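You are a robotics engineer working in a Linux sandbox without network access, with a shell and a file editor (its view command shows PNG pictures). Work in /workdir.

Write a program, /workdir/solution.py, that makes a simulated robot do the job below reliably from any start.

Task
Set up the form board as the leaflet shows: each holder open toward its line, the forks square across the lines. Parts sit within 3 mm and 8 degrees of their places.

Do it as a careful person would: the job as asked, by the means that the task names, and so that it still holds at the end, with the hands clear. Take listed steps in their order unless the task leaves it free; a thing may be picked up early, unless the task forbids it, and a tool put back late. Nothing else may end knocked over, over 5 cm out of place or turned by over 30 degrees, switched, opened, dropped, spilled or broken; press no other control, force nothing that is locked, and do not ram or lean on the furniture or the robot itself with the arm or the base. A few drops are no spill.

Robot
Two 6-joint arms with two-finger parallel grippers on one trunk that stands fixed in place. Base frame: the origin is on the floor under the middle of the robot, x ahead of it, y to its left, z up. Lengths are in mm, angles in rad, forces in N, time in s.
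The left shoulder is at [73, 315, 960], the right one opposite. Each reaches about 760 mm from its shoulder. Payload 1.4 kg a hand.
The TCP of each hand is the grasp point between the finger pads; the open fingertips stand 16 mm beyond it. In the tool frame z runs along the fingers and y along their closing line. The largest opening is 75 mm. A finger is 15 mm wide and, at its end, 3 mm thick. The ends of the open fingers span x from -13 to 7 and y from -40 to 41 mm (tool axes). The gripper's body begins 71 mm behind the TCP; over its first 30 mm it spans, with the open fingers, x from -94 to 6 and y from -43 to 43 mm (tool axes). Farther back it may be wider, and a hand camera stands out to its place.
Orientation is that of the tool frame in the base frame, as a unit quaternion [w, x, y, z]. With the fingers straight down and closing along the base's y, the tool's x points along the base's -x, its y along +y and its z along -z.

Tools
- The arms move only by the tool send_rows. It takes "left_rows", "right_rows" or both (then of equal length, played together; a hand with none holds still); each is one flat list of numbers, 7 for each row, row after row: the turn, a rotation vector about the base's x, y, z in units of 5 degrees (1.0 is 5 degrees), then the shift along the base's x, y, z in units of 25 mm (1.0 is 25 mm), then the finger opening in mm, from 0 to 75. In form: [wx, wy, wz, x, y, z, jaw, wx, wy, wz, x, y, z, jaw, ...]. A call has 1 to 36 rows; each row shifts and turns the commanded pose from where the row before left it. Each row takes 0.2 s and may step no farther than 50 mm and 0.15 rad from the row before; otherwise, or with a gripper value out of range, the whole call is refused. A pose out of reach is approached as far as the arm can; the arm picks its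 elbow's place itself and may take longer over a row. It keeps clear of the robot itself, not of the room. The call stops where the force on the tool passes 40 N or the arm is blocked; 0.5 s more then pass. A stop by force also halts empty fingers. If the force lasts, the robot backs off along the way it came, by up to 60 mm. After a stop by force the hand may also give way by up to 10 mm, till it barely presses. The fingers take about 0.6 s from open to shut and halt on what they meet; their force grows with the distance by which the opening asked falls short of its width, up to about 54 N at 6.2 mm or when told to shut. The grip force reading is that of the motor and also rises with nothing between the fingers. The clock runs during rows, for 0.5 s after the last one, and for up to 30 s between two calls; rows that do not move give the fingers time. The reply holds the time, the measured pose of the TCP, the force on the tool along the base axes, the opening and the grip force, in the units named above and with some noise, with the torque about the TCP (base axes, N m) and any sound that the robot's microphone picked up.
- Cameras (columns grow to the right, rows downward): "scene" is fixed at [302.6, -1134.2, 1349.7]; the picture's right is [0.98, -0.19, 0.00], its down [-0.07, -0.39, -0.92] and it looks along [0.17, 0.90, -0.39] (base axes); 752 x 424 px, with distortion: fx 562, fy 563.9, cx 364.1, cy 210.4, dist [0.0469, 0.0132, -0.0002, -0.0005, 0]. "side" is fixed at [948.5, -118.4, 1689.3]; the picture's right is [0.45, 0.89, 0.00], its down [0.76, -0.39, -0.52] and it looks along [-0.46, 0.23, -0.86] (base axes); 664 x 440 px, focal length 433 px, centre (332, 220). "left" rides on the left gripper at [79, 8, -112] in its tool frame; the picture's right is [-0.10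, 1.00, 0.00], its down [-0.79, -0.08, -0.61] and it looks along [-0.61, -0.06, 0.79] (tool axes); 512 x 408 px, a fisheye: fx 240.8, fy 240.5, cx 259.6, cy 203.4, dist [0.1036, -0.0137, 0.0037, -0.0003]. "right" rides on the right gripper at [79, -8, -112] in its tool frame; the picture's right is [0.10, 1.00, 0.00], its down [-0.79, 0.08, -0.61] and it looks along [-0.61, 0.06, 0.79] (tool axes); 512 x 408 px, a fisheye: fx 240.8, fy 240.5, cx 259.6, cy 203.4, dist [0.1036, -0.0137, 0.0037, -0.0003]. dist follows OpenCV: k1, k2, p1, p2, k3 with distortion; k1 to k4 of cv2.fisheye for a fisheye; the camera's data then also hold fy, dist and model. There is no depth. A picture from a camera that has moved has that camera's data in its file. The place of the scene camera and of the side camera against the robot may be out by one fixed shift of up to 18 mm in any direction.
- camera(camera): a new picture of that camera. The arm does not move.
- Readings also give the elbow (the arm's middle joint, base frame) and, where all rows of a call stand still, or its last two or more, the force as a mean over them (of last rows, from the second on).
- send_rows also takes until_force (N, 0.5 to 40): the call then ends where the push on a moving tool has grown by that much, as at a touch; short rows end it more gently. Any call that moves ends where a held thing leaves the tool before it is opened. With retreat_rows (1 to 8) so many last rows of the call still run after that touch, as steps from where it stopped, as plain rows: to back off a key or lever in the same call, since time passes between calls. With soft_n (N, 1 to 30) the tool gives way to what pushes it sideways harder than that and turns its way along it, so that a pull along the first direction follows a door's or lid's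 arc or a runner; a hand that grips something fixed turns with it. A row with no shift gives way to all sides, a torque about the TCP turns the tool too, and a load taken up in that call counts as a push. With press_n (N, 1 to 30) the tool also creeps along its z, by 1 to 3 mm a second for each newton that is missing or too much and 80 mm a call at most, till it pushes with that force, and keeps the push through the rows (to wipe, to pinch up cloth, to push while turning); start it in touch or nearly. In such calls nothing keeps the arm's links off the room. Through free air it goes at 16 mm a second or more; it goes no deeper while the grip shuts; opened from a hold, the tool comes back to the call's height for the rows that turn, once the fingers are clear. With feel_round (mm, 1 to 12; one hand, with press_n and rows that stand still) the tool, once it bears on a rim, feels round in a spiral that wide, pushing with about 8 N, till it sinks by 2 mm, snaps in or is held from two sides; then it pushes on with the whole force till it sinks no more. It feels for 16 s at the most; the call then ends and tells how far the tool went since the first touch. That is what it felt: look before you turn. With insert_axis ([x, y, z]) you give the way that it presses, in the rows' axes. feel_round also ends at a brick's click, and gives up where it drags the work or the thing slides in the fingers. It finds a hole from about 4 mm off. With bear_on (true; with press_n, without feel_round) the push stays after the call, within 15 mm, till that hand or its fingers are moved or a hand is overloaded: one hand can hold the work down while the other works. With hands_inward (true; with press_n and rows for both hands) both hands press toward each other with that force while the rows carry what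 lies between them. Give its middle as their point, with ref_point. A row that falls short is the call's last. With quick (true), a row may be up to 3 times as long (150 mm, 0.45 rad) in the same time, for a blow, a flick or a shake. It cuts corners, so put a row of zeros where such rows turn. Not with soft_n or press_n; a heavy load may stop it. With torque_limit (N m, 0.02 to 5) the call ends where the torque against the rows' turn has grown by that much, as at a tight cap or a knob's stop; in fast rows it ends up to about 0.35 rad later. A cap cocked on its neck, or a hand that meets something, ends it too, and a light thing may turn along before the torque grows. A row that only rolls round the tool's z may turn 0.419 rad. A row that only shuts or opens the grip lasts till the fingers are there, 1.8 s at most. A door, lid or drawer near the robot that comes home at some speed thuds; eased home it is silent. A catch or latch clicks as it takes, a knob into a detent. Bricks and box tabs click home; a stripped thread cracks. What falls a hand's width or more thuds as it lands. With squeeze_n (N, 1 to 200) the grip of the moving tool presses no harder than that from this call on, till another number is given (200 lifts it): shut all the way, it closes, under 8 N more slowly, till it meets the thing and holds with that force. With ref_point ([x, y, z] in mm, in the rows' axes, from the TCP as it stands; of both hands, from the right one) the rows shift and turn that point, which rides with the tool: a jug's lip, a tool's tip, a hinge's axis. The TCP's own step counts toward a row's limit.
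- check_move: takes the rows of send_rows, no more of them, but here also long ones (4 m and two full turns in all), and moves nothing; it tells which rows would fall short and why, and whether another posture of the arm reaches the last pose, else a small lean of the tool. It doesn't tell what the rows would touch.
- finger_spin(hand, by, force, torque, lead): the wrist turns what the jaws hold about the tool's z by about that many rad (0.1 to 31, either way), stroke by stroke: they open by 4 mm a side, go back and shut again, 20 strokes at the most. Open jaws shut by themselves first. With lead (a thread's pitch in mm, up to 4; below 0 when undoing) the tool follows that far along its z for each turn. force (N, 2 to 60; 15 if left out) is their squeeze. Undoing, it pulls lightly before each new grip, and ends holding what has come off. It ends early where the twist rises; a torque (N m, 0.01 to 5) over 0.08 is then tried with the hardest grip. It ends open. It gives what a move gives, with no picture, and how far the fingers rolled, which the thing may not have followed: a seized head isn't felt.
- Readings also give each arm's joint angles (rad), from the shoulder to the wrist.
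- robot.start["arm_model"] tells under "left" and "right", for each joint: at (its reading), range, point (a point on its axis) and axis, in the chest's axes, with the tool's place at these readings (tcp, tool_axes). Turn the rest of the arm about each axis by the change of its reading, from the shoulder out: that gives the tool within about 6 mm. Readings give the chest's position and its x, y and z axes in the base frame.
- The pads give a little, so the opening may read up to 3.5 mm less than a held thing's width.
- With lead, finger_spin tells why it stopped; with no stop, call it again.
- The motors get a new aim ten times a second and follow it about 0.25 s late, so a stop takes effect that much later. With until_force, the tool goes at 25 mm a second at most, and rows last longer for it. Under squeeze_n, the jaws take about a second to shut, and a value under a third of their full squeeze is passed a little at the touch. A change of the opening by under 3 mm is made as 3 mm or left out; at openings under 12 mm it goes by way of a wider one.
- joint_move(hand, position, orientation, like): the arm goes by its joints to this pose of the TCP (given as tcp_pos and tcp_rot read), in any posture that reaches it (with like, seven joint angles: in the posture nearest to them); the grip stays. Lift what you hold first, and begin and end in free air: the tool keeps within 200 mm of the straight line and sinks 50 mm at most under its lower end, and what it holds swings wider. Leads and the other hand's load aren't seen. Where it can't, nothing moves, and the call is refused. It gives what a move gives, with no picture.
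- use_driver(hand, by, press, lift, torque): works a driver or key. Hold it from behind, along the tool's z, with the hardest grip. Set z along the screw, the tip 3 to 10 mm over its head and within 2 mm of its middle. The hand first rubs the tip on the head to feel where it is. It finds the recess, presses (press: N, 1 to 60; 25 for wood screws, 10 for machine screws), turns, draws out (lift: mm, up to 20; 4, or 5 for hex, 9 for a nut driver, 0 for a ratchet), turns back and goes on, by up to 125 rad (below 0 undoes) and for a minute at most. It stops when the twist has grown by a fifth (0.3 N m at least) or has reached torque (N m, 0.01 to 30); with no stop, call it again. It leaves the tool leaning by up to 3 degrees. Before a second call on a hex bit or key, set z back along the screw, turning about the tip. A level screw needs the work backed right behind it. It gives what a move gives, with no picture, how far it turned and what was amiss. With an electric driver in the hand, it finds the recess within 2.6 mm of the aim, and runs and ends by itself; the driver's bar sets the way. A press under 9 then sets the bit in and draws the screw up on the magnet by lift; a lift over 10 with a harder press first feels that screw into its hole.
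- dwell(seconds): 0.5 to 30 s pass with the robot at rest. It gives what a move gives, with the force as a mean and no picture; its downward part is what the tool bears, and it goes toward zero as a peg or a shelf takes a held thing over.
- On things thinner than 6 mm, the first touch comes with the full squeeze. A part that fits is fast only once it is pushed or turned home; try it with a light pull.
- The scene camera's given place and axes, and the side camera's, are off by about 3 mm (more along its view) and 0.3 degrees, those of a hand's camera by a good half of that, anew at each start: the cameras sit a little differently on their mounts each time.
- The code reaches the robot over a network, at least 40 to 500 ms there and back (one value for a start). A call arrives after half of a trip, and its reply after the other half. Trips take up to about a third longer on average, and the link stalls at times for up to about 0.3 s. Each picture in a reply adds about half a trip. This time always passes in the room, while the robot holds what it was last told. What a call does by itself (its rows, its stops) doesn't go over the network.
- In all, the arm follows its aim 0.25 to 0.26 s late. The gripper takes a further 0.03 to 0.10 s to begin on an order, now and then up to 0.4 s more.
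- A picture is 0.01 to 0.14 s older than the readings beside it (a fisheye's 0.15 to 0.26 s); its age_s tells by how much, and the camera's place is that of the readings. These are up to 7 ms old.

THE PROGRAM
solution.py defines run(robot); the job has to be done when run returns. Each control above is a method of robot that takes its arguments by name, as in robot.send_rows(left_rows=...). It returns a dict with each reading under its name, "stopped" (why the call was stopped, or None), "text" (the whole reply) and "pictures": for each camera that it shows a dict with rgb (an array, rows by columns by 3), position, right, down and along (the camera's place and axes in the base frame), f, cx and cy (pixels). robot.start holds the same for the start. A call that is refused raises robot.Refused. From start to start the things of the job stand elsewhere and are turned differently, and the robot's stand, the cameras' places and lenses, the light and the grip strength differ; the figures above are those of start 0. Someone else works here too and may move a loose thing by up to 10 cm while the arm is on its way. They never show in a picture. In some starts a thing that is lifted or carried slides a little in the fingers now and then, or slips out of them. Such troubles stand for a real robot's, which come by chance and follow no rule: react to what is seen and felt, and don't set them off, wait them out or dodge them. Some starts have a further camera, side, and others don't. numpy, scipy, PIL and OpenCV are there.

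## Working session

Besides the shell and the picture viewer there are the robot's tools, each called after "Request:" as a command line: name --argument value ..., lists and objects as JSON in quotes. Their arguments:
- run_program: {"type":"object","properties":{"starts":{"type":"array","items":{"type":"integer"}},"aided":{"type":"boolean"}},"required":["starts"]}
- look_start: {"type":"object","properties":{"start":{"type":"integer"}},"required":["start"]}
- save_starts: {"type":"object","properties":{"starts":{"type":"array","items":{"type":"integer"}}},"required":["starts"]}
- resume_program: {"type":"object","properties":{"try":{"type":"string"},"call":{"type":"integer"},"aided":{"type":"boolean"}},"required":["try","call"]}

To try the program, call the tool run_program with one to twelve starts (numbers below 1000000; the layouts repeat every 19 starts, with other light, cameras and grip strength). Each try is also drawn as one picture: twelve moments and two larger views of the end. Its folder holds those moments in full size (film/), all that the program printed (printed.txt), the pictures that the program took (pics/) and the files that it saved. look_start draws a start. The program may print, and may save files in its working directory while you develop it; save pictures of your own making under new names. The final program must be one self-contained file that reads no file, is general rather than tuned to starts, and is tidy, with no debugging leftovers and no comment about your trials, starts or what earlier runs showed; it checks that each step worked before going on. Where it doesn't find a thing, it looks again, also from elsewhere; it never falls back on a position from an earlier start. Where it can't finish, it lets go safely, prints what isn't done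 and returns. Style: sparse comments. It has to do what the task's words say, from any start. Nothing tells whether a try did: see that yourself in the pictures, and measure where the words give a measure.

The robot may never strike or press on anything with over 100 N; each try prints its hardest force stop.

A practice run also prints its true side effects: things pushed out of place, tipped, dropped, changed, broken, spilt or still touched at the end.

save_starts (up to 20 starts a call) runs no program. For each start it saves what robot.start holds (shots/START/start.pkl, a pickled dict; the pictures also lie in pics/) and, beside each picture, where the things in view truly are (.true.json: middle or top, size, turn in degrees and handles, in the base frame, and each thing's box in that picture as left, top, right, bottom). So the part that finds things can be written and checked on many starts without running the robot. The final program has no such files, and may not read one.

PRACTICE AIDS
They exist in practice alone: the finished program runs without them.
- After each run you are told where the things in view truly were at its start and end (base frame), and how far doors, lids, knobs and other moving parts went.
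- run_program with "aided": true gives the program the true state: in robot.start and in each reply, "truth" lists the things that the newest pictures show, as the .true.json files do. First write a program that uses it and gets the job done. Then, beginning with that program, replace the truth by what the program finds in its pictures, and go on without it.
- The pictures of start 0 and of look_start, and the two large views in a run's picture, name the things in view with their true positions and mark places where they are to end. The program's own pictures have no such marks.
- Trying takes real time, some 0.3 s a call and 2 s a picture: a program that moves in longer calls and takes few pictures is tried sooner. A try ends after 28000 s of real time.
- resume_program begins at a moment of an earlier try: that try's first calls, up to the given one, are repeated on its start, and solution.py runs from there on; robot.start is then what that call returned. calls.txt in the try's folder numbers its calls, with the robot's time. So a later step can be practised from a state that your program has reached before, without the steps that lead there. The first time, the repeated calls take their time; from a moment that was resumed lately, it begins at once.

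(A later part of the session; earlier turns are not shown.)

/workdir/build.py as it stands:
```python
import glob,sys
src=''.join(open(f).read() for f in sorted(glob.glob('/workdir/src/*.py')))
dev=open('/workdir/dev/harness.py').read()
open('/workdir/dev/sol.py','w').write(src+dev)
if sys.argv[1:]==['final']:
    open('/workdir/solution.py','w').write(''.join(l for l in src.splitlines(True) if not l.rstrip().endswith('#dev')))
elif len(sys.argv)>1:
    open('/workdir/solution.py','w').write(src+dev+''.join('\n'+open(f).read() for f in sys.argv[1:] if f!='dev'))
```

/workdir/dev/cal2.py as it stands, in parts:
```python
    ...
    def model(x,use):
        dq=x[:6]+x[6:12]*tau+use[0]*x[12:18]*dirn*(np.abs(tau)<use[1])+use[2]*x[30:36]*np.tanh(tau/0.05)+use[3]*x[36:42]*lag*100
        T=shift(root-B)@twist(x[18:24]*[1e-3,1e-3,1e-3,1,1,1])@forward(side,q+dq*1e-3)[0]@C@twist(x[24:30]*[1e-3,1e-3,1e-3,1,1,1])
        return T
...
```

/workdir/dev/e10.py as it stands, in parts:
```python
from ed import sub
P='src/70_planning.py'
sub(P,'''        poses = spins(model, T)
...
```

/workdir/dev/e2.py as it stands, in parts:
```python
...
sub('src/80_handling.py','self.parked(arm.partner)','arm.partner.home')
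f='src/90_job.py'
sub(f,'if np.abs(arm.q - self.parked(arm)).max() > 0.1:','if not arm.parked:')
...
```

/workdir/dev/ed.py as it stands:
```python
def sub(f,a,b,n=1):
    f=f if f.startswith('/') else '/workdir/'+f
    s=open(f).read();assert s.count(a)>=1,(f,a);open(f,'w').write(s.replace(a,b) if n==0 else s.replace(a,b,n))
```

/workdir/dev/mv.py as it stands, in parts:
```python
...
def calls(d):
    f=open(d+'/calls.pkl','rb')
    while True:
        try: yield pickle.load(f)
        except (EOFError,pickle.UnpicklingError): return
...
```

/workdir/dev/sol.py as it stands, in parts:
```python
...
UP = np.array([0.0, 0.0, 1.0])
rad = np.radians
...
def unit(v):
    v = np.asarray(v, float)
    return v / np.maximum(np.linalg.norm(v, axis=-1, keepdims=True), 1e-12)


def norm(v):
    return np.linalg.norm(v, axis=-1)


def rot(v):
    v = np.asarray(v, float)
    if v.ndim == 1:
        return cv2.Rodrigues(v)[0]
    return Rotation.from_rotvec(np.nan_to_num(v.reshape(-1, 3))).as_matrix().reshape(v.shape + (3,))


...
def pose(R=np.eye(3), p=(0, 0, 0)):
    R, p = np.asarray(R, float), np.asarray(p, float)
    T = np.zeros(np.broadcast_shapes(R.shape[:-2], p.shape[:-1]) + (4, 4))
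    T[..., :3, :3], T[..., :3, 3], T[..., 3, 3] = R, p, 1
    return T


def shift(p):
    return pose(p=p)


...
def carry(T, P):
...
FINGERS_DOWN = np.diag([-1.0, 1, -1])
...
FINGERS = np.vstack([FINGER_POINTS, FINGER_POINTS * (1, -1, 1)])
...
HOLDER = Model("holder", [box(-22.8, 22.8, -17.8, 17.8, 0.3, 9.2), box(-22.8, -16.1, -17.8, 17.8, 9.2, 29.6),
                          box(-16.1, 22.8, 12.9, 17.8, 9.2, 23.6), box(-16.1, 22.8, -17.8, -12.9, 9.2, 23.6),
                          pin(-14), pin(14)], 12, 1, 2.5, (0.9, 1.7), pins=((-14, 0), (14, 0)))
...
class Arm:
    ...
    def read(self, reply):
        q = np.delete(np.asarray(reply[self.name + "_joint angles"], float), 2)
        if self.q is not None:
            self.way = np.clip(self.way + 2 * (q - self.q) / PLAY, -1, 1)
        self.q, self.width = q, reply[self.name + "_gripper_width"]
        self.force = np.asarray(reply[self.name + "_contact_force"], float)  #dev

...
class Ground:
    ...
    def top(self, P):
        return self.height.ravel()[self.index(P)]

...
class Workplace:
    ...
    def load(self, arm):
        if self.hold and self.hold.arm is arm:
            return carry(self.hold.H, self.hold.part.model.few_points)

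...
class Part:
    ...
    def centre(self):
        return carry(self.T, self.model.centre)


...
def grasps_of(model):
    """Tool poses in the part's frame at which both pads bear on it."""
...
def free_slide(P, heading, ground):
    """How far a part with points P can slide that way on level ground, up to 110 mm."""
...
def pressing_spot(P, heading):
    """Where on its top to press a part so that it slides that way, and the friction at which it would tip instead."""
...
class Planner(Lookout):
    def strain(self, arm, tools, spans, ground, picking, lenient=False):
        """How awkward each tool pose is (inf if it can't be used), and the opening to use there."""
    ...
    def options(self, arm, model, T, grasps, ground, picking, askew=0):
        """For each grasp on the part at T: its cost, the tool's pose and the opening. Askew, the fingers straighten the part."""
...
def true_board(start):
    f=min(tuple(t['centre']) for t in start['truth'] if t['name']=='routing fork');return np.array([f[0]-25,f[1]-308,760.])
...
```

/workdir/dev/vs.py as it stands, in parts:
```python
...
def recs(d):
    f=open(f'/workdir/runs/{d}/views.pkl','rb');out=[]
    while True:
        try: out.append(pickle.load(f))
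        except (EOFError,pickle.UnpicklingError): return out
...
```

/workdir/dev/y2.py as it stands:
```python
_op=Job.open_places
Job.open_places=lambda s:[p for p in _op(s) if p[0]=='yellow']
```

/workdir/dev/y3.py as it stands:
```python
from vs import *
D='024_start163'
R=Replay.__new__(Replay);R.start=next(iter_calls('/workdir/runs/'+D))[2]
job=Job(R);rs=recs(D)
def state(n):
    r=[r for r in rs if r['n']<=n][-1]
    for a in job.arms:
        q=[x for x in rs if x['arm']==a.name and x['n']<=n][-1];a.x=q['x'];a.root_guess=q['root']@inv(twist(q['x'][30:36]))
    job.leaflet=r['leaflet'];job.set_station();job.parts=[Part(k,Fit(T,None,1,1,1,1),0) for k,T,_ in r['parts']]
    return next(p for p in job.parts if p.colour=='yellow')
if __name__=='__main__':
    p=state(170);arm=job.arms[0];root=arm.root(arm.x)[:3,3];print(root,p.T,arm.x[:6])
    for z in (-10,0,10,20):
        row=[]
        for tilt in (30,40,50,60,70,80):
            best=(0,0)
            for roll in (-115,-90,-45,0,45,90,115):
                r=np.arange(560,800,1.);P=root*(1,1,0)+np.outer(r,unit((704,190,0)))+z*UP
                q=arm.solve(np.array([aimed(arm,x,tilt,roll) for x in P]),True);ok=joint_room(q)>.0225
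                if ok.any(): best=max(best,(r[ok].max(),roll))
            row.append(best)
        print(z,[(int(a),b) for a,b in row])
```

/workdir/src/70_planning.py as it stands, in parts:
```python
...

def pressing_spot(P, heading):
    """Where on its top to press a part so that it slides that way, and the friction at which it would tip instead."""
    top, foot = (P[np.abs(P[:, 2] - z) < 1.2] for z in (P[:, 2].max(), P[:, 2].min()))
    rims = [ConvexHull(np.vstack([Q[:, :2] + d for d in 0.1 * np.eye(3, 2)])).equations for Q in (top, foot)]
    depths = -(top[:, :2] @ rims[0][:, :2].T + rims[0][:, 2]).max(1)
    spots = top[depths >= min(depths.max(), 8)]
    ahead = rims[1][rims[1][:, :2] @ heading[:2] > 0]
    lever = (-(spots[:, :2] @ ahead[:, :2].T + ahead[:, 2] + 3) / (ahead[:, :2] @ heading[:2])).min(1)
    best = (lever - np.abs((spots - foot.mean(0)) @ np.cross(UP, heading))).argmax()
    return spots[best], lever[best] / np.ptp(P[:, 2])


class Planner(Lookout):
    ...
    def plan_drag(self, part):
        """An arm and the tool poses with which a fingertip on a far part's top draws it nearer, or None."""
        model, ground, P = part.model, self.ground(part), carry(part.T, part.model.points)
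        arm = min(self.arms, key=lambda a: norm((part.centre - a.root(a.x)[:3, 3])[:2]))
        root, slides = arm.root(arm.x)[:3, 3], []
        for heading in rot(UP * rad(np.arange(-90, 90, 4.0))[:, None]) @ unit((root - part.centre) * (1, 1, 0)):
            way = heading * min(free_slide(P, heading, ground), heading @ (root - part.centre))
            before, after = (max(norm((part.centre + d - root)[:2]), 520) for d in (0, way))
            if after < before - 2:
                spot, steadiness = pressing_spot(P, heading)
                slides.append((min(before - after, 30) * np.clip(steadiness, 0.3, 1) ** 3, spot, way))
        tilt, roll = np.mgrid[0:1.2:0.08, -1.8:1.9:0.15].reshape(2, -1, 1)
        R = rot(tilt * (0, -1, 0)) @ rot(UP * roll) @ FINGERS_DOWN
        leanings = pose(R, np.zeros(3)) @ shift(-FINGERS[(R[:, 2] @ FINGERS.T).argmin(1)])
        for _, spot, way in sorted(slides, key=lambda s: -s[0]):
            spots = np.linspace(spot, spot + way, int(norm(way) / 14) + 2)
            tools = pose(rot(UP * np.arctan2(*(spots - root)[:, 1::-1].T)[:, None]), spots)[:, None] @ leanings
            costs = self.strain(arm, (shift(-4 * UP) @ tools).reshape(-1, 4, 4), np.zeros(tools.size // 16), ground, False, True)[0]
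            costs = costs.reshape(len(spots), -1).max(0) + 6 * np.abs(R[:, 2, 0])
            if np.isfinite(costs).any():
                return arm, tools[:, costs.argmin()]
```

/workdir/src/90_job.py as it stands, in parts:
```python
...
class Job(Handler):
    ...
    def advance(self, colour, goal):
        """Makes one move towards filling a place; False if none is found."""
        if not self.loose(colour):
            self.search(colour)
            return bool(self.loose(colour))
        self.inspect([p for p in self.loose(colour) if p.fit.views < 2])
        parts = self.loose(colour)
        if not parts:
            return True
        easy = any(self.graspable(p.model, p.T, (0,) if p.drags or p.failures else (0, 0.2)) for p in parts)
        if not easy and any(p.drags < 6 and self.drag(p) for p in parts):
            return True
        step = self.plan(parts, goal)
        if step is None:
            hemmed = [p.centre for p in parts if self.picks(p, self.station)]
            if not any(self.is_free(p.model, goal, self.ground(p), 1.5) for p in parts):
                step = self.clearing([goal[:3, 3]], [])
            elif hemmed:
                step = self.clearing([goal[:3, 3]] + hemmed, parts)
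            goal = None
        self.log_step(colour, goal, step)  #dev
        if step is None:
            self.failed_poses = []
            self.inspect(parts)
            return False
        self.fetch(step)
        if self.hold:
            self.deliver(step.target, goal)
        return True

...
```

```bash
cd /workdir && ls runs/024_start163 && cat dev/vs.py && cd dev && cat > y4.py <<'E'
from y3 import *
import sys
f=open('/workdir/runs/'+D+'/calls.pkl','rb');n=0
state(170);arm=job.arms[0];B=true_board(R.start)
import pickle
while True:
    try: name,kw,r=pickle.load(f)
    except EOFError: break
    if 170<=n<=192 and name!='check_move':
        arm.read(r);arm.aim=arm.q
        t=[t for t in (r.get('truth') or []) if t['name'].startswith('conn') and t['centre'][0]-B[0]>150]
        print(n,name,carry(arm.tool,15*UP).round(1),np.array(r['right_contact_force']),[(np.array(x['centre'])-B,x['tilt'],x['yaw']) for x in t])
    n+=1
print(job.leaflet)
E
OMP_NUM_THREADS=1 python3 y4.py; OMP_NUM_THREADS=1 python3 y3.py
```

```text
calls.pkl
calls.txt
crops
film
film.png
log.txt
pics
printed.txt
solution.py
views.pkl
# rebuilds recorded views: load(run) -> list of dict(rec, view)
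from sol import *
import pickle,types
def recs(d):
    f=open(f'/workdir/runs/{d}/views.pkl','rb');out=[]
    while True:
        try: out.append(pickle.load(f))
        except (EOFError,pickle.UnpicklingError): return out
def pictures(d):
    f=open(f'/workdir/runs/{d}/calls.pkl','rb');out={};i=0;start=None
    while True:
        try: n,kw,r=pickle.load(f)
        except (EOFError,pickle.UnpicklingError): return out,start
        if i==0: start=r
        if 'pictures' in r: out[i]=r['pictures']
        i+=1
_L={}
class Run:
    def __init__(s,d):
        s.d=d;s.recs=recs(d);s.pics,s.start=pictures(d);s.B=true_board(s.start) if 'truth' in s.start else None;s.lens={}
    def view(s,r):
        p=dict(s.pics[r['n']][r['arm']]);p['rgb']=cv2.imdecode(p['rgb'],1)
        if r['arm'] not in s.lens: s.lens[r['arm']]=Lens(p)
        v=View(p,s.lens[r['arm']],r['mount'],r['T'],r['jaw']);v.covariance=r['cov'];v.placed=r['placed'];v.balls=r['balls'];v.number=r['n']
        v.arm=types.SimpleNamespace(whites=[r['white']] if r['white'] is not None else [],name=r['arm'])
        root_in_base=np.array([60,300*SIDE[r['arm']],960.])
        v.solids=[BENCH]+STATION+[SHOULDER_PLATE.moved(r['root']@shift(-root_in_base))]+([] if r['leaflet'] is None else [LEAFLET.moved(r['leaflet'])])
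        v.evidence=Evidence(v,v.solids,v.balls);return v
    def truth(s,r): return true_parts((r['truth'],s.B))
[-490.33 -255.01  194.64] [[  0.15  -0.02   0.99 192.19]
 [  0.99   0.    -0.15 -58.57]
 [  0.     1.     0.02  -2.29]
 [  0.     0.     0.     1.  ]] [ 0.   -0.    0.    0.04 -0.05  0.03]
-10 [(667, 115), (698, 115), (722, 115), (738, 115), (743, 115), (747, 0)]
0 [(667, 115), (699, 115), (724, 115), (740, 115), (746, 115), (749, 0)]
10 [(667, 115), (699, 115), (725, 115), (742, 115), (748, 115), (751, 0)]
20 [(666, 115), (699, 115), (725, 115), (743, 115), (751, 115), (753, 0)]Traceback (most recent call last):
  File "/workdir/dev/y4.py", line 10, in <module>
    arm.read(r);arm.aim=arm.q
    ~~~~~~~~^^^
  File "/workdir/dev/sol.py", line 749, in read
    q = np.delete(np.asarray(reply[self.name + "_joint angles"], float), 2)
                             ~~~~~^^^^^^^^^^^^^^^^^^^^^^^^^^^^^
KeyError: 'right_joint angles'
```

```bash
cd /workdir/dev && sed -i "s/name!='check_move'/name=='send_rows'/" y4.py && OMP_NUM_THREADS=1 python3 y4.py; ls ../runs/024_start163/crops | sed -n 10,40p | tr '\n' ' '
```

```text
172 send_rows [-292.4 -503.6  220.3] [ 1.2 -2.5  0.5] [(array([201., -59.,  -2.]), 90, -97.0)]
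174 send_rows [212.2 -45.3  47.4] [-8.3 -3.6  1.6] [(array([201., -59.,  -2.]), 90, -97.0)]
175 send_rows [210.1 -44.6  25.8] [-9.1 -2.8  2.5] [(array([201., -59.,  -2.]), 90, -97.0)]
176 send_rows [209.8 -45.5  18.3] [11.9  5.6 -2.4] [(array([201., -59.,  -2.]), 90, -98.0)]
177 send_rows [213.1 -43.8  39.8] [-6.3 -1.9  0.1] [(array([201., -59.,  -2.]), 90, -98.0)]
178 send_rows [205.6 -47.   16.6] [0.3 0.  2.8] [(array([201., -59.,  -2.]), 90, -98.0)]
179 send_rows [207.3 -46.   15.1] [3.6 1.3 4.5] [(array([202., -59.,  -2.]), 90, -98.0)]
180 send_rows [204.7 -46.4  16. ] [12.7  5.2 -0.1] [(array([201., -59.,  -2.]), 88, -98.0)]
181 send_rows [200.1 -62.4  15.9] [12.7  6.5  0.3] [(array([201., -61.,  -2.]), 89, -98.0)]
182 send_rows [193.5 -69.9  15. ] [5.8 4.2 1.2] [(array([198., -69.,  -1.]), 78, -98.0)]
183 send_rows [188.5 -85.   15. ] [5.6 4.7 2.4] [(array([196., -84.,   0.]), 69, -98.0)]
184 send_rows [ 174.7 -106.3   -6.3] [ 8.4  3.5 -1.2] [(array([204., -97.,  -2.]), 42, -95.0)]
186 send_rows [ 173.8 -105.2   34.9] [ 0.   0.1 -2.6] [(array([204., -97.,  -2.]), 42, -95.0)]
188 send_rows [ -4.8 -52.5 151.6] [4.6 2.7 1. ] [(array([204., -97.,  -2.]), 42, -95.0)]
191 send_rows [  60.9 -132.6   97.6] [ 2.1  1.  -0.2] [(array([204., -97.,  -2.]), 42, -95.0)]
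[[  1.    -0.03   0.   233.45]
 [  0.03   1.     0.    28.36]
 [  0.     0.     1.     0.  ]
 [  0.     0.     0.     1.  ]]
0119_rel.jpg 0124_bef.jpg 0130_hold.jpg 0135_hold.jpg 0141_rel.jpg 0149_ins.jpg 0152_bef.jpg 0157_hold.jpg 0161_hold.jpg 0170_rel.jpg 0192_ins.jpg 0207_ins.jpg 0222_ins.jpg 0233_ins.jpg 0246_ins.jpg 0261_ins.jpg 0267_ins.jpg 0273_ins.jpg 0278_bef.jpg 0284_hold.jpg 0289_hold.jpg 0298_rel.jpg 0301_bef.jpg 0305_hold.jpg 0309_hold.jpg 0316_rel.jpg 0322_ins.jpg 0327_bef.jpg 0333_hold.jpg 0337_hold.jpg 0346_rel.jpg 
```

```bash
cd /workdir/dev && cat > y5.py <<'E'
from y3 import *
for n in (170,207):
    p=state(n);T0=p.T.copy();c=p.centre;print(n,c,carry(T0,p.model.points).min(0),carry(T0,p.model.points).max(0))
    for x in (210,200,190,180,172):
        row=[]
        for y in (-60,-100,-130,-160,-190,-220,-250):
            T=shift((x-c[0],y-c[1],0))@T0
            if carry(T,p.model.points)[:,0].min()<150: row.append('   x   ');continue
            s='   -   '
            for askew in (0,.2,.35,.5):
                G=grasps_of(HOLDER)
                cost,tools,op=job.options(job.arms[0],HOLDER,T,G.tools,job.station,True,askew)
                if np.isfinite(cost).any():
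                    k=np.argmin(cost+G.costs);s='%.2f/%2d'%(askew,G.widths[k]);break
            row.append(s)
        print(x,' '.join(row))
E
OMP_NUM_THREADS=1 python3 y5.py
```

```text
170 [204.06 -60.36  -2.04] [175.86 -85.56 -20.11] [219.43 -36.03  16.11]
210    -       -       -       -       -       -    0.50/45
200    -       -    0.50/45 0.50/45 0.50/45 0.35/45 0.50/45
190    -    0.50/45 0.35/45 0.35/45 0.20/45 0.20/45 0.20/45
180    -    0.35/45 0.20/45 0.20/45 0.00/45 0.00/45 0.00/45
172    x       x       x       x       x       x       x   
207 [195.37 -96.45   5.46] [ 172.43 -121.44  -20.69] [218.27 -71.46  29.55]
210    -       -       -       -       -    0.50/45 0.50/45
200    -       -    0.50/45 0.50/45 0.35/45 0.35/45 0.20/45
190    -    0.50/45 0.35/45 0.20/45 0.20/45 0.00/45 0.00/45
180    -    0.20/45 0.20/45 0.00/45 0.00/45 0.00/45 0.00/45
172    x       x       x       x       x       x       x   
```

```bash
cd /workdir/dev && cat > y6.py <<'E'
from y3 import *
for n in (170,192,207):
    part=state(n);self=job
    model, ground, P = part.model, self.ground(part), carry(part.T, part.model.points)
    arm = min(self.arms, key=lambda a: norm((part.centre - a.root(a.x)[:3, 3])[:2]))
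    root, slides = arm.root(arm.x)[:3, 3], []
    tilt, roll = np.mgrid[0:1.2:0.08, -1.8:1.9:0.15].reshape(2, -1, 1)
    R_ = rot(tilt * (0, -1, 0)) @ rot(UP * roll) @ FINGERS_DOWN
    leanings = pose(R_, np.zeros(3)) @ shift(-FINGERS[(R_[:, 2] @ FINGERS.T).argmin(1)])
    print(n,part.centre,arm.name,root)
    for heading in rot(UP * rad(np.arange(-90, 90, 10.0))[:, None]) @ unit((root - part.centre) * (1, 1, 0)):
        way = heading * min(free_slide(P, heading, ground), heading @ (root - part.centre))
        before, after = (max(norm((part.centre + d - root)[:2]), 520) for d in (0, way))
        spot, steadiness = pressing_spot(P, heading)
        spots = np.linspace(spot, spot + way, int(norm(way) / 14) + 2)
        tools = pose(rot(UP * np.arctan2(*(spots - root)[:, 1::-1].T)[:, None]), spots)[:, None] @ leanings
        costs = self.strain(arm, (shift(-4 * UP) @ tools).reshape(-1, 4, 4), np.zeros(tools.size // 16), ground, False, True)[0]
        costs = costs.reshape(len(spots), -1).max(0) + 6 * np.abs(R_[:, 2, 0])
        print(way.round(),'gain %.0f steady %.2f'%(before-after,steadiness),spot.round(),'cost %.1f'%costs.min(),np.degrees([tilt[costs.argmin(),0],roll[costs.argmin(),0]]).round())
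print([(p.colour,p.centre.round()) for p in job.parts])
E
OMP_NUM_THREADS=1 python3 y6.py
```

```text
170 [204.06 -60.36  -2.04] right [-490.33 -255.01  194.64]
[-0.  0.  0.] gain 0 steady 0.97 [208. -74.  16.] cost 2.3 [ 50. -95.]
[-25.  51.   0.] gain 8 steady 0.83 [211. -75.  16.] cost 2.4 [ 50. -95.]
[-24.  34.   0.] gain 13 steady 0.67 [211. -75.  16.] cost 2.4 [ 50. -95.]
[-24.  23.   0.] gain 16 steady 0.53 [210. -66.  16.] cost 2.4 [50. 95.]
[-22.  15.   0.] gain 17 steady 0.47 [210. -66.  16.] cost 2.4 [50. 95.]
[-22.  10.   0.] gain 18 steady 0.41 [210. -63.  16.] cost 2.4 [50. 95.]
[-23.   6.   0.] gain 21 steady 0.40 [210. -63.  16.] cost 2.4 [50. 95.]
[-21.   2.   0.] gain 20 steady 0.40 [210. -63.  16.] cost 2.4 [50. 95.]
[-21.  -2.   0.] gain 21 steady 0.38 [209. -61.  16.] cost 2.4 [50. 95.]
[-23.  -6.   0.] gain 24 steady 0.41 [209. -61.  16.] cost 2.4 [50. 95.]
[-22. -10.   0.] gain 24 steady 0.45 [209. -61.  16.] cost 2.4 [50. 95.]
[-24. -17.   0.] gain 28 steady 0.52 [209. -61.  16.] cost 2.4 [50. 95.]
[-23. -24.   0.] gain 28 steady 0.63 [210. -55.  16.] cost 3.0 [  50. -103.]
[-24. -35.   0.] gain 32 steady 0.85 [210. -52.  16.] cost 3.1 [ 50. 103.]
[-25. -55.   0.] gain 37 steady 0.94 [209. -48.  16.] cost 3.1 [ 50. 103.]
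[ -26. -102.    0.] gain 46 steady 0.91 [209. -48.  16.] cost 3.1 [ 50. 103.]
[  -8. -111.    0.] gain 30 steady 0.91 [206. -48.  16.] cost 2.4 [50. 95.]
[  11. -110.    0.] gain 11 steady 0.97 [203. -46.  16.] cost 2.4 [ 50. -95.]
192 [ 173.62 -114.56   -2.04] right [-490.29 -255.03  194.44]
[ 1. -3. -0.] gain -0 steady 0.98 [ 178. -129.   16.] cost 1.5 [ 46. -95.]
[ 1. -3. -0.] gain -1 steady 0.92 [ 180. -129.   16.] cost 1.6 [ 46. -95.]
[ 2. -3. -0.] gain -1 steady 0.72 [ 180. -129.   16.] cost 1.6 [ 46. -95.]
[ 2. -2. -0.] gain -2 steady 0.55 [ 180. -121.   16.] cost 1.6 [ 46. -95.]
[ 2. -2. -0.] gain -2 steady 0.49 [ 180. -121.   16.] cost 1.6 [ 46. -95.]
[ 3. -1. -0.] gain -2 steady 0.42 [ 179. -118.   16.] cost 1.7 [ 46. -95.]
[ 3. -1. -0.] gain -3 steady 0.40 [ 179. -118.   16.] cost 1.7 [ 46. -95.]
[ 3. -0. -0.] gain -3 steady 0.40 [ 179. -118.   16.] cost 1.7 [ 46. -95.]
[ 3.  0. -0.] gain -3 steady 0.38 [ 179. -115.   16.] cost 1.7 [ 46. -95.]
[ 3.  1. -0.] gain -3 steady 0.39 [ 179. -115.   16.] cost 1.7 [ 46. -95.]
[ 3.  1. -0.] gain -3 steady 0.43 [ 179. -115.   16.] cost 1.7 [ 46. -95.]
[ 3.  2. -0.] gain -3 steady 0.49 [ 179. -115.   16.] cost 1.7 [ 46. -95.]
[ 2.  2. -0.] gain -3 steady 0.58 [ 180. -109.   16.] cost 1.7 [ 50. -86.]
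[ 2.  2. -0.] gain -2 steady 0.75 [ 180. -109.   16.] cost 1.7 [ 50. -86.]
[ 1.  3. -0.] gain -2 steady 0.94 [ 179. -102.   16.] cost 1.7 [ 50. -86.]
[ 1.  3. -0.] gain -2 steady 0.92 [ 179. -102.   16.] cost 1.7 [ 50. -86.]
[ 0.  3. -0.] gain -1 steady 0.91 [ 176. -102.   16.] cost 1.6 [ 46. -95.]
[-0.  3. -0.] gain -1 steady 0.95 [ 173. -100.   16.] cost 1.6 [ 46. -95.]
207 [195.37 -96.45   5.46] right [-490.46 -255.02  194.43]
[-0.  0.  0.] gain -0 steady -0.43 [ 186. -115.   28.] cost 1.7 [50. 95.]
[-31.  72.   0.] gain 9 steady -0.25 [ 186. -115.   28.] cost 1.7 [50. 95.]
[-29.  45.   0.] gain 17 steady -0.18 [ 186. -115.   28.] cost 1.7 [50. 95.]
[-29.  31.   0.] gain 20 steady -0.14 [ 186. -115.   28.] cost 1.7 [50. 95.]
[-29.  22.   0.] gain 23 steady -0.12 [ 186. -115.   28.] cost 1.7 [50. 95.]
[-29.  15.   0.] gain 25 steady -0.11 [ 186. -115.   28.] cost 1.7 [50. 95.]
[-29.   9.   0.] gain 26 steady -0.10 [ 186. -115.   28.] cost 1.7 [50. 95.]
[-27.   3.   0.] gain 25 steady -0.10 [ 186. -115.   28.] cost 1.7 [50. 95.]
[-27.  -1.   0.] gain 27 steady -12.04 [ 186. -115.   28.] cost 1.7 [50. 95.]
[-29.  -7.   0.] gain 30 steady -2.81 [ 186. -115.   28.] cost 1.7 [50. 95.]
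[-28. -12.   0.] gain 30 steady -1.62 [ 186. -115.   28.] cost 1.7 [50. 95.]
[-28. -18.   0.] gain 31 steady -3.98 [ 186. -115.   28.] cost 1.7 [50. 95.]
[-29. -27.   0.] gain 33 steady -3.46 [ 186. -115.   28.] cost 1.7 [50. 95.]
[-29. -38.   0.] gain 36 steady -1.59 [ 186. -115.   28.] cost 1.7 [50. 95.]
[-30. -59.   0.] gain 40 steady -1.06 [ 186. -115.   28.] cost 1.7 [50. 95.]
[ -32. -103.    0.] gain 47 steady -0.81 [ 186. -115.   28.] cost 1.7 [50. 95.]
[ -13. -110.    0.] gain 30 steady -0.80 [ 186. -115.   28.] cost 1.7 [50. 95.]
[   6. -111.    0.] gain 11 steady -0.63 [ 186. -115.   28.] cost 1.7 [50. 95.]
[('red', array([  0., 200.,  12.])), ('blue', array([118.,  70.,  12.])), ('yellow', array([195., -96.,   5.])), ('green', array([-184., -174.,    1.])), ('orange', array([-137.,  414.,   23.])), ('orange', array([-50., 258.,  22.])), ('orange', array([-178.,  301.,   22.])), ('orange', array([-29., 469.,  22.])), ('black', array([ 25., 362.,   9.])), ('black', array([ 25., 308.,   9.])), ('black', array([ 75., 362.,   9.])), ('black', array([ 75., 308.,   9.])), ('white', array([-106.,  466.,    8.])), ('white', array([-190.,  200.,    8.])), ('black', array([125., 362.,  10.]))]
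```

```bash
cd /workdir/dev && cat > e1.py <<'E'
from ed import sub
sub('src/70_planning.py','''def pressing_spot(P, heading):
    """Where on its top to press a part so that it slides that way, and the friction at which it would tip instead."""
''','''def pressing_spot(P, heading, outward):
    """Where to press a part so that it slides that way, and the friction at which it would tip instead.
    If its top is a ridge, the fingertip reaches over it."""
''')
sub('src/70_planning.py','''    spots = top[depths >= min(depths.max(), 8)]
''','''    if depths.max() < 3:
        section = P[np.abs((P - P.mean(0)) @ np.cross(UP, outward)) < 4]
        return section[section[:, 2].argmax()] + 11 * outward - 6 * UP, 0.5
    spots = top[depths >= min(depths.max(), 8)]
''')
sub('src/70_planning.py','ahead[:, 2] + 3)','ahead[:, 2] + 6)')
sub('src/70_planning.py','''        for heading in rot(UP * rad(np.arange(-90, 90, 4.0))[:, None]) @ unit((root - part.centre) * (1, 1, 0)):
''','''        outward = unit((part.centre - root) * (1, 1, 0))
        for heading in rot(UP * rad(np.arange(-90, 90, 4.0))[:, None]) @ -outward:
''')
sub('src/70_planning.py','''pressing_spot(P, heading)
                slides.append((min(before - after, 30) *''','''pressing_spot(P, heading, outward)
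                slides.append((min(before - after, 45) *''')
E
cat ed.py; python3 e1.py && cd .. && python3 build.py dev/y2.py && cd dev && cat > y6.py <<'E'
from y3 import *
for n in (170,207,222,273):
    part=state(n);arm,tools=job.plan_drag(part)
    print(n,part.centre,arm.name,carry(tools[0],15*UP).round(),carry(tools[-1],15*UP).round(),tools[0,:3,:3].T.ravel())
E
OMP_NUM_THREADS=1 python3 y6.py; grep -n "^19[0-3]" ../runs/024_start163/calls.txt | cut -c1-150
```

```text
def sub(f,a,b,n=1):
    f=f if f.startswith('/') else '/workdir/'+f
    s=open(f).read();assert s.count(a)>=1,(f,a);open(f,'w').write(s.replace(a,b) if n==0 else s.replace(a,b,n))
170 [204.06 -60.36  -2.04] right [209. -45.  18.] [ 186. -154.   18.] [ 0.42 -0.89  0.18 -0.53 -0.39 -0.75  0.74  0.22 -0.64]
207 [195.37 -96.45   5.46] right [ 194. -103.   20.] [ 163. -194.   20.] [-0.17  0.98  0.06  0.64  0.06  0.77  0.75  0.17 -0.64]
222 [201.12 -96.28   1.2 ] right [208. -97.  18.] [ 179. -204.   18.] [-0.17  0.98  0.06  0.64  0.06  0.77  0.75  0.17 -0.64]
273 [216.82 -93.87   0.84] right [223. -91.  18.] [ 180. -113.   18.] [ 0.36 -0.92  0.18 -0.55 -0.36 -0.75  0.75  0.17 -0.64]
190:190 436.2 s check_move
191:191 439.4 s send_rows
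192:192 439.9 s camera
193:193 442.4 s check_move
```

Request:
resume_program --try "024_start163" --call 192 --aided true

```text
start 163: the program ran to its end; ended at 968 s after 253 calls; force stops 0; side effects: none; picture: runs/025_start163/film.png
truly, at the start (base frame, mm): clip nest middle [454.0, 416.0, 762.0], turned -32.0 degrees; clip nest middle [370.0, 150.0, 762.0], turned -167.0 degrees; guide post middle [531.0, 419.0, 776.0], turned 56.0 degrees; guide post middle [422.0, 364.0, 776.0], turned 169.0 degrees; guide post middle [510.0, 208.0, 776.0], turned -47.0 degrees; guide post middle [382.0, 251.0, 776.0], turned 98.0 degrees; routing fork middle [585.0, 312.0, 783.0], turned -90.0 degrees; routing fork middle [585.0, 258.0, 783.0], turned -90.0 degrees; routing fork middle [635.0, 312.0, 783.0], turned -90.0 degrees; routing fork middle [635.0, 258.0, 783.0], turned -90.0 degrees; routing fork middle [685.0, 312.0, 783.0], turned -90.0 degrees; connector holder middle [381.0, -306.0, 762.0], turned 53.0 degrees; connector holder middle [510.0, -317.0, 763.0], turned -23.0 degrees; connector holder middle [761.0, -109.0, 758.0], turned -97.0 degrees; connector holder middle [377.0, -222.0, 758.0], turned -36.0 degrees
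truly, at the end (base frame, mm): clip nest middle [454.0, 416.0, 762.0], turned -32.0 degrees; clip nest middle [370.0, 150.0, 762.0], turned -167.0 degrees; guide post middle [531.0, 419.0, 776.0], turned 56.0 degrees; guide post middle [422.0, 364.0, 776.0], turned 169.0 degrees; guide post middle [510.0, 208.0, 776.0], turned -47.0 degrees; guide post middle [382.0, 251.0, 776.0], turned 98.0 degrees; routing fork middle [585.0, 312.0, 783.0], turned -90.0 degrees; routing fork middle [585.0, 258.0, 783.0], turned -90.0 degrees; routing fork middle [635.0, 312.0, 783.0], turned -90.0 degrees; routing fork middle [635.0, 258.0, 783.0], turned -90.0 degrees; routing fork middle [685.0, 312.0, 783.0], turned -90.0 degrees; connector holder middle [560.0, 150.0, 768.0], turned 90.0 degrees; connector holder middle [678.0, 20.0, 768.0], turned -1.0 degrees; connector holder middle [747.0, -168.0, 763.0], turned -111.0 degrees; connector holder middle [377.0, -222.0, 758.0], turned -36.0 degrees
Not done: the yellow holder at (-90, -202) on the board
VERDICT BAD [('yellow', [-90.0, -202.0], np.float64(98.2), 54), ('green', [80.0, -200.0], np.float64(134.9), 90), ('white', [0.0, 22.0], np.float64(260.4), 0), ('white', [-90.0, -148.0], np.float64(362.1), 0), ('orange', [25.0, 94.0], np.float64(180.4), 0), ('orange', [-27.0, -12.0], np.float64(271.0), 0), ('orange', [-55.0, -61.0], np.float64(319.1), 0), ('orange', [29.0, -108.0], np.float64(374.5), 0), ('black', [0.0, 140.0], np.float64(169.8), 0), ('black', [66.0, 70.0], np.float64(238.2), 90), ('black', [0.0, -75.0], np.float64(383.8), 0), ('black', [35.0, -155.0], np.float64(463.1), 45), ('black', [-90.0, -105.0], np.float64(428.7), 0)] [463.11  90.  ]
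calls 253 clock 966.7 cpu 56
```

```bash
cd /workdir && grep -v "^\[[0-9]*\]     " runs/025_start163/log.txt | cut -c1-230 | head -70
```

```text
[57] stock 14 {'black': 1} open 1 leaflet [234.  29.] views 17
[66] review black [ 75.05 362.21   9.41] [-0.03  0.1   0.74  0.74] [0.31 0.07 0.16 0.18 1.  ] [4.58 0.01]
[66] review black [111.24 363.71  16.61] [-0.1   0.11  0.6   0.48] [ 0.22 -0.08  0.08  0.11  1.  ] [4.63 2.33]
[69] review black [111.24 363.71  16.61] [-0.3  -0.    1.    0.48] [0.85 0.5  0.3  0.19 1.  ] [16.08  0.59]
[69] inspected black [125.  361.9   8.4] tilt 0 yaw -4.0 [0.87 0.51 0.27 0.25 1.  ] err [ 0.  -0.1  0.4] tilt 0/0 dyaw -4.0 
[69] === DRAG yellow [207.04 -97.82   0.19] [-36.11 -58.26   0.  ] [  -0.17    0.64    0.75  202.85    0.98    0.06    0.17 -100.42    0.06    0.77   -0.64   26.81]
[81] dragged [-38.3  -35.46  -0.  ] [8.1 2.  0. ]
[86] review yellow [ 172.57 -129.73    0.19] [ 0.2  -0.08  0.73  0.96] [0.82 0.61 0.32 0.08 1.  ] [11.39  1.76]
[89] inspected yellow [ 183.7 -121.5    2.8] tilt 89 yaw 35.2 [1.09 0.73 0.62 0.25 2.  ] err [-0.7 -0.6 -0.2] tilt 89/90 dyaw -31.8 
[89] === DRAG yellow [ 183.67 -121.49    2.82] [-5.84 -1.37  0.  ] [  -0.14    0.64    0.76  183.74    0.99    0.04    0.15 -126.1     0.06    0.77   -0.64   37.57]
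[97] dragged [-0.67 -1.42  0.  ] [4.7 1.2 3.4]
[105] inspected yellow [ 185.3 -121.5    2.9] tilt 90 yaw 143.5 [1.14 0.69 0.66 0.25 2.  ] err [-0.   0.3 -0.1] tilt 90/90 dyaw 76.5 
[105] === DRAG yellow [ 185.32 -121.52    2.9 ] [-8.76 -2.06  0.  ] [  -0.14    0.64    0.76  184.87    0.99    0.04    0.15 -126.22    0.06    0.77   -0.64   37.85]
[113] dragged [-3.8   1.29  0.  ] [6.6 2.2 2.8]
[123] inspected yellow [ 185.3 -121.9    2.5] tilt 90 yaw -55.3 [1.13 0.7  0.66 0.25 2.  ] err [-0.1 -0.1 -0.5] tilt 90/90 dyaw -122.3 
[123] === DRAG yellow [ 185.28 -121.94    2.5 ] [-8.88 -1.44  0.  ] [  -0.14    0.64    0.76  185.04    0.99    0.04    0.15 -126.8     0.06    0.77   -0.64   37.37]
[130] dragged [-3.72 -0.05  0.  ] [5.9 0.7 2.4]
[138] inspected yellow [ 185.8 -121.7    2.7] tilt 91 yaw -91.2 [1.04 0.68 0.54 0.25 2.  ] err [ 0.3  0.2 -0.2] tilt 91/90 dyaw -160.2 
[138] === DRAG yellow [ 185.78 -121.75    2.72] [-8.76 -2.05 -0.  ] [  -0.14    0.64    0.76  185.53    0.99    0.04    0.15 -126.58    0.06    0.77   -0.64   37.6 ]
[146] dragged [-3.99  1.43  0.  ] [7.1 1.7 2.2]
[154] inspected yellow [ 183.9 -122.     3.3] tilt 89 yaw 21.5 [1.03 0.7  0.62 0.25 2.  ] err [-1.6 -0.1  0.2] tilt 89/90 dyaw -47.5 
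[154] === DRAG yellow [ 183.92 -122.03    3.28] [-8.4  -3.24  0.  ] [  -0.14    0.64    0.76  181.43    0.99    0.05    0.15 -125.16    0.06    0.77   -0.64   38.  ]
[160] dragged [-4.75 -1.29  0.  ] [6.  0.1 2.1]
[168] inspected yellow [ 185.8 -121.9    2.8] tilt 90 yaw -7.9 [1.06 0.66 0.65 0.25 2.  ] err [ 0.4 -0.1 -0.2] tilt 90/90 dyaw -76.9 
[168] === NO STEP yellow [([185, -121, 2], 0)]
[174] inspected yellow [ 185.5 -122.     2.9] tilt 90 yaw -90.7 [1.09 0.68 0.56 0.25 2.  ] err [ 0.2 -0.1 -0.1] tilt 90/90 dyaw -159.7 
[174] === NO STEP yellow [([185, -121, 2], 0)]
[180] inspected yellow [ 185.8 -122.     2.9] tilt 91 yaw -126.8 [1.18 0.68 0.73 0.25 2.  ] err [ 0.3 -0.1  0. ] tilt 91/90 dyaw 164.2 
[191] inspected red [  0.  200.2  11.5] tilt 0 yaw -90.6 [1.03 0.6  0.66 0.19 2.  ] err [-0.   0.2 -0.7] tilt 0/0 dyaw -0.6 SITS
[191] inspected blue [118.3  70.   11.8] tilt 0 yaw 179.3 [1.08 0.66 0.72 0.25 3.  ] err [ 0.3  0.  -0.4] tilt 0/0 dyaw 0.3 SITS
[191] stock 15 {} open 1 leaflet [234.  29.] views 40
[191] === NO STEP yellow [([185, -121, 2], 0)]
[202] inspected yellow [ 185.7 -122.     2.8] tilt 90 yaw 43.4 [1.02 0.73 0.56 0.25 3.  ] err [ 0.2 -0.1 -0.2] tilt 90/90 dyaw -25.6 
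[202] === NO STEP yellow [([185, -122, 2], 0)]
[208] inspected yellow [ 185.2 -122.3    2.8] tilt 90 yaw 9.4 [1.1  0.73 0.64 0.25 2.  ] err [-0.2 -0.3 -0.2] tilt 90/90 dyaw -59.6 
[219] review black [ 25.01 362.21   9.74] [0.1  0.22 1.   0.79] [0.69 0.18 0.27 0.25 1.  ] [0.93 0.03]
[219] review black [ 75.05 362.21   9.41] [0.18 0.11 0.76 0.74] [0.46 0.41 0.21 0.18 1.  ] [1.08 0.06]
[222] inspected red [  0.  200.   11.6] tilt 0 yaw -89.8 [0.96 0.61 0.65 0.22 3.  ] err [ 0.  -0.  -0.6] tilt 0/0 dyaw 0.2 SITS
[222] inspected blue [118.3  69.9  12.4] tilt 0 yaw 179.3 [1.   0.59 0.66 0.25 4.  ] err [ 0.3 -0.   0.2] tilt 0/0 dyaw 0.3 SITS
[222] stock 15 {} open 1 leaflet [234.  29.] views 45
[222] === NO STEP yellow [([185, -122, 2], 0)]
[230] inspected yellow [ 185.1 -122.1    3. ] tilt 90 yaw 15.9 [1.07 0.7  0.58 0.25 2.  ] err [-0.3 -0.2  0. ] tilt 90/90 dyaw -53.1 
[230] === yellow [ 185 -122    3] tilt 90 right cost 16.7 tool tilt 52 grasp at [ 9.  0. 12.] dir [-0.7  0.  -0.7] y [0. 1. 0.] RELAY [ -59. -409.    3.] t 917 cpu 52
[233] before pick yellow [ 185.7 -122.2    2.8] tilt 90 yaw 85.0 [1.35 0.8  0.86 0.25 2.  ] err [ 0.1 -0.2 -0.2] tilt 90/90 dyaw 16.0 
[233] no room at tool pose [inf]
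[233] === NO STEP yellow [([185, -122, 2], 0)]
[239] inspected yellow [ 185.4 -122.1    3.3] tilt 91 yaw -125.4 [1.36 0.78 0.85 0.25 2.  ] err [-0.1 -0.2  0.4] tilt 91/90 dyaw 165.6 
[250] review black [ 25.01 362.21   9.74] [0.23 0.21 1.   0.79] [0.67 0.4  0.33 0.25 1.  ] [0.28 0.02]
[250] inspected red [  0.1 200.   12. ] tilt 0 yaw -90.0 [1.08 0.64 0.65 0.25 2.  ] err [ 0.1  0.  -0.2] tilt 0/0 dyaw 0.0 SITS
[250] inspected blue [118.4  70.   12.4] tilt 0 yaw 179.8 [1.04 0.59 0.74 0.25 3.  ] err [ 0.4 -0.   0.2] tilt 0/0 dyaw 0.8 SITS
[250] stock 15 {} open 1 leaflet [234.  29.] views 45
VERDICT BAD [('yellow', [-90.0, -202.0], np.float64(98.2), 54), ('green', [80.0, -200.0], np.float64(134.9), 90), ('white', [0.0, 22.0], np.float64(260.4), 0), ('white', [-90.0, -148.0], np.float64(362.1), 0), ('orange', [25.0, 94
```

```bash
cd /workdir/dev && cat > e1.py <<'E'
from ed import sub
sub('src/70_planning.py','''    depths = -(top[:, :2] @ rims[0][:, :2].T + rims[0][:, 2]).max(1)
    if depths.max() < 3:
        section = P[np.abs((P - P.mean(0)) @ np.cross(UP, outward)) < 4]
        return section[section[:, 2].argmax()] + 11 * outward - 6 * UP, 0.5
    spots = top[depths >= min(depths.max(), 8)]
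''','''    spots = top.mean(0) + np.mgrid[-24:25:1.5, -24:25:1.5, 0:1].reshape(3, -1).T
    depths = -(spots[:, :2] @ rims[0][:, :2].T + rims[0][:, 2]).max(1)
    if depths.max() < 3:
        section = P[np.abs((P - P.mean(0) + 8 * heading) @ np.cross(UP, outward)) < 3]
        return section[section[:, 2].argmax()] + 11 * outward - 6 * UP, 0.5
    spots = spots[depths >= min(depths.max(), 8)]
''')
sub('src/70_planning.py','np.clip(steadiness, 0.3, 1) ** 3','np.clip(steadiness, 0.5, 1) ** 2')
sub('src/90_job.py','p.drags < 6','p.drags < 8')
E
python3 e1.py && cd .. && python3 build.py dev/y2.py && cd dev && cat > y6.py <<'E'
import y3
from y3 import *
for n in (170,207,222,273):
    part=state(n);arm,tools=job.plan_drag(part)
    print(n,part.centre,arm.name,carry(tools[0],15*UP).round(),carry(tools[-1],15*UP).round(),tools[0,:3,:3].T.ravel())
y3.rs=recs('025_start163')
for n in (69,105,202):
    part=state(n);arm,tools=job.plan_drag(part)
    print(n,part.centre,arm.name,carry(tools[0],15*UP).round(),carry(tools[-1],15*UP).round(),tools[0,:3,:3].T.ravel())
E
OMP_NUM_THREADS=1 python3 y6.py; grep -n "camera" ../runs/025_start163/calls.txt | sed -n 28,62p | tr '\n' ';'
```

```text
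170 [204.06 -60.36  -2.04] right [209. -44.  18.] [ 186. -152.   18.] [ 0.42 -0.89  0.18 -0.53 -0.4  -0.75  0.74  0.22 -0.64]
207 [195.37 -96.45   5.46] right [195. -94.  19.] [ 164. -185.   19.] [-0.18  0.98  0.06  0.64  0.07  0.77  0.75  0.18 -0.64]
222 [201.12 -96.28   1.2 ] right [208. -91.  18.] [ 179. -198.   18.] [-0.18  0.98  0.06  0.64  0.07  0.77  0.75  0.18 -0.64]
273 [216.82 -93.87   0.84] right [222. -88.  18.] [ 180. -110.   18.] [ 0.36 -0.92  0.18 -0.55 -0.36 -0.75  0.75  0.17 -0.64]
69 [207.04 -97.82   0.19] right [214. -92.  17.] [ 179. -151.   17.] [-0.18  0.98  0.06  0.64  0.07  0.77  0.75  0.18 -0.64]
105 [ 183.07 -122.77    2.82] right [ 184. -120.   28.] [ 174. -231.   28.] [-0.15  0.99  0.06  0.7   0.06  0.72  0.7   0.14 -0.7 ]
202 [ 185.81 -122.      2.93] right [ 187. -119.   29.] [ 174. -203.   29.] [-0.24  0.97 -0.05  0.61  0.2   0.77  0.76  0.15 -0.64]
96:96 230.4 s camera;101:101 245.7 s camera;106:106 253.2 s camera;110:110 261.1 s camera;119:119 279.7 s camera;124:124 295.4 s camera;130:130 304.5 s camera;135:135 316.4 s camera;141:141 327.2 s camera;146:146 341.2 s camera;149:149 346.2 s camera;152:152 357.0 s camera;157:157 364.8 s camera;161:161 375.8 s camera;170:170 393.9 s camera;189:189 435.1 s camera;192:192 439.9 s camera;193:193 440.7 s camera;196:196 447.6 s camera;199:199 452.5 s camera;202:202 457.9 s camera;205:205 464.1 s camera;208:208 469.2 s camera;211:211 474.8 s camera;214:214 480.3 s camera;217:217 487.6 s camera;220:220 495.7 s camera;225:225 510.4 s camera;228:228 515.5 s camera;231:231 521.6 s camera;234:234 527.0 s camera;237:237 534.5 s camera;240:240 539.3 s camera;243:243 544.8 s camera;246:246 550.5 s camera;
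```

```bash
cd /workdir/dev && cat > e1.py <<'E'
from ed import sub
sub('src/70_planning.py','min(before - after, 45) *','(before - after) *')
E
python3 e1.py && cd .. && python3 build.py dev/y2.py && cd dev && OMP_NUM_THREADS=1 python3 y6.py; sed -n 279,283p ../runs/025_start163/calls.txt
```

```text
170 [204.06 -60.36  -2.04] right [209. -44.  18.] [ 186. -152.   18.] [ 0.42 -0.89  0.18 -0.53 -0.4  -0.75  0.74  0.22 -0.64]
207 [195.37 -96.45   5.46] right [195. -94.  19.] [ 164. -185.   19.] [-0.18  0.98  0.06  0.64  0.07  0.77  0.75  0.18 -0.64]
222 [201.12 -96.28   1.2 ] right [208. -91.  18.] [ 179. -198.   18.] [-0.18  0.98  0.06  0.64  0.07  0.77  0.75  0.18 -0.64]
273 [216.82 -93.87   0.84] right [222. -85.  18.] [ 177. -173.   18.] [ 0.36 -0.91  0.18 -0.55 -0.36 -0.75  0.75  0.18 -0.64]
69 [207.04 -97.82   0.19] right [214. -92.  17.] [ 179. -194.   17.] [-0.18  0.98  0.06  0.64  0.07  0.77  0.75  0.18 -0.64]
105 [ 183.07 -122.77    2.82] right [ 184. -120.   28.] [ 174. -231.   28.] [-0.15  0.99  0.06  0.7   0.06  0.72  0.7   0.14 -0.7 ]
202 [ 185.81 -122.      2.93] right [ 187. -119.   29.] [ 174. -203.   29.] [-0.24  0.97 -0.05  0.61  0.2   0.77  0.76  0.15 -0.64]
279 631.2 s check_move
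280 634.4 s send_rows
281 634.8 s camera
282 636.4 s check_move
283 642.2 s send_rows
```

Request:
resume_program --try "025_start163" --call 281 --aided true

```text
start 163: the program ran to its end; ended at 1077 s after 214 calls; force stops 0; side effects: none; picture: runs/026_start163/film.png
truly, at the start (base frame, mm): clip nest middle [454.0, 416.0, 762.0], turned -32.0 degrees; clip nest middle [370.0, 150.0, 762.0], turned -167.0 degrees; guide post middle [531.0, 419.0, 776.0], turned 56.0 degrees; guide post middle [422.0, 364.0, 776.0], turned 169.0 degrees; guide post middle [510.0, 208.0, 776.0], turned -47.0 degrees; guide post middle [382.0, 251.0, 776.0], turned 98.0 degrees; routing fork middle [585.0, 312.0, 783.0], turned -90.0 degrees; routing fork middle [585.0, 258.0, 783.0], turned -90.0 degrees; routing fork middle [635.0, 312.0, 783.0], turned -90.0 degrees; routing fork middle [635.0, 258.0, 783.0], turned -90.0 degrees; routing fork middle [685.0, 312.0, 783.0], turned -90.0 degrees; connector holder middle [381.0, -306.0, 762.0], turned 53.0 degrees; connector holder middle [510.0, -317.0, 763.0], turned -23.0 degrees; connector holder middle [761.0, -109.0, 758.0], turned -97.0 degrees; connector holder middle [377.0, -222.0, 758.0], turned -36.0 degrees
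truly, at the end (base frame, mm): clip nest middle [454.0, 416.0, 762.0], turned -32.0 degrees; clip nest middle [370.0, 150.0, 762.0], turned -167.0 degrees; guide post middle [531.0, 419.0, 776.0], turned 56.0 degrees; guide post middle [422.0, 364.0, 776.0], turned 169.0 degrees; guide post middle [510.0, 208.0, 776.0], turned -47.0 degrees; guide post middle [382.0, 251.0, 776.0], turned 98.0 degrees; routing fork middle [585.0, 312.0, 783.0], turned -90.0 degrees; routing fork middle [585.0, 258.0, 783.0], turned -90.0 degrees; routing fork middle [635.0, 312.0, 783.0], turned -90.0 degrees; routing fork middle [635.0, 258.0, 783.0], turned -90.0 degrees; routing fork middle [685.0, 312.0, 783.0], turned -90.0 degrees; connector holder middle [560.0, 150.0, 768.0], turned 90.0 degrees; connector holder middle [678.0, 20.0, 768.0], turned -1.0 degrees; connector holder middle [470.0, -252.0, 768.0], turned -90.0 degrees; connector holder middle [377.0, -222.0, 758.0], turned -36.0 degrees
VERDICT BAD [('green', [80.0, -200.0], np.float64(170.0), 45), ('white', [0.0, 22.0], np.float64(260.4), 0), ('white', [-90.0, -148.0], np.float64(362.1), 0), ('orange', [25.0, 94.0], np.float64(180.4), 0), ('orange', [-27.0, -12.0], np.float64(271.0), 0), ('orange', [-55.0, -61.0], np.float64(319.1), 0), ('orange', [29.0, -108.0], np.float64(374.5), 0), ('black', [0.0, 140.0], np.float64(169.8), 0), ('black', [66.0, 70.0], np.float64(238.2), 90), ('black', [0.0, -75.0], np.float64(383.8), 0), ('black', [35.0, -155.0], np.float64(463.1), 45), ('black', [-90.0, -105.0], np.float64(428.7), 0)] [463.11  90.  ]
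calls 214 clock 1076.0 cpu 52
```

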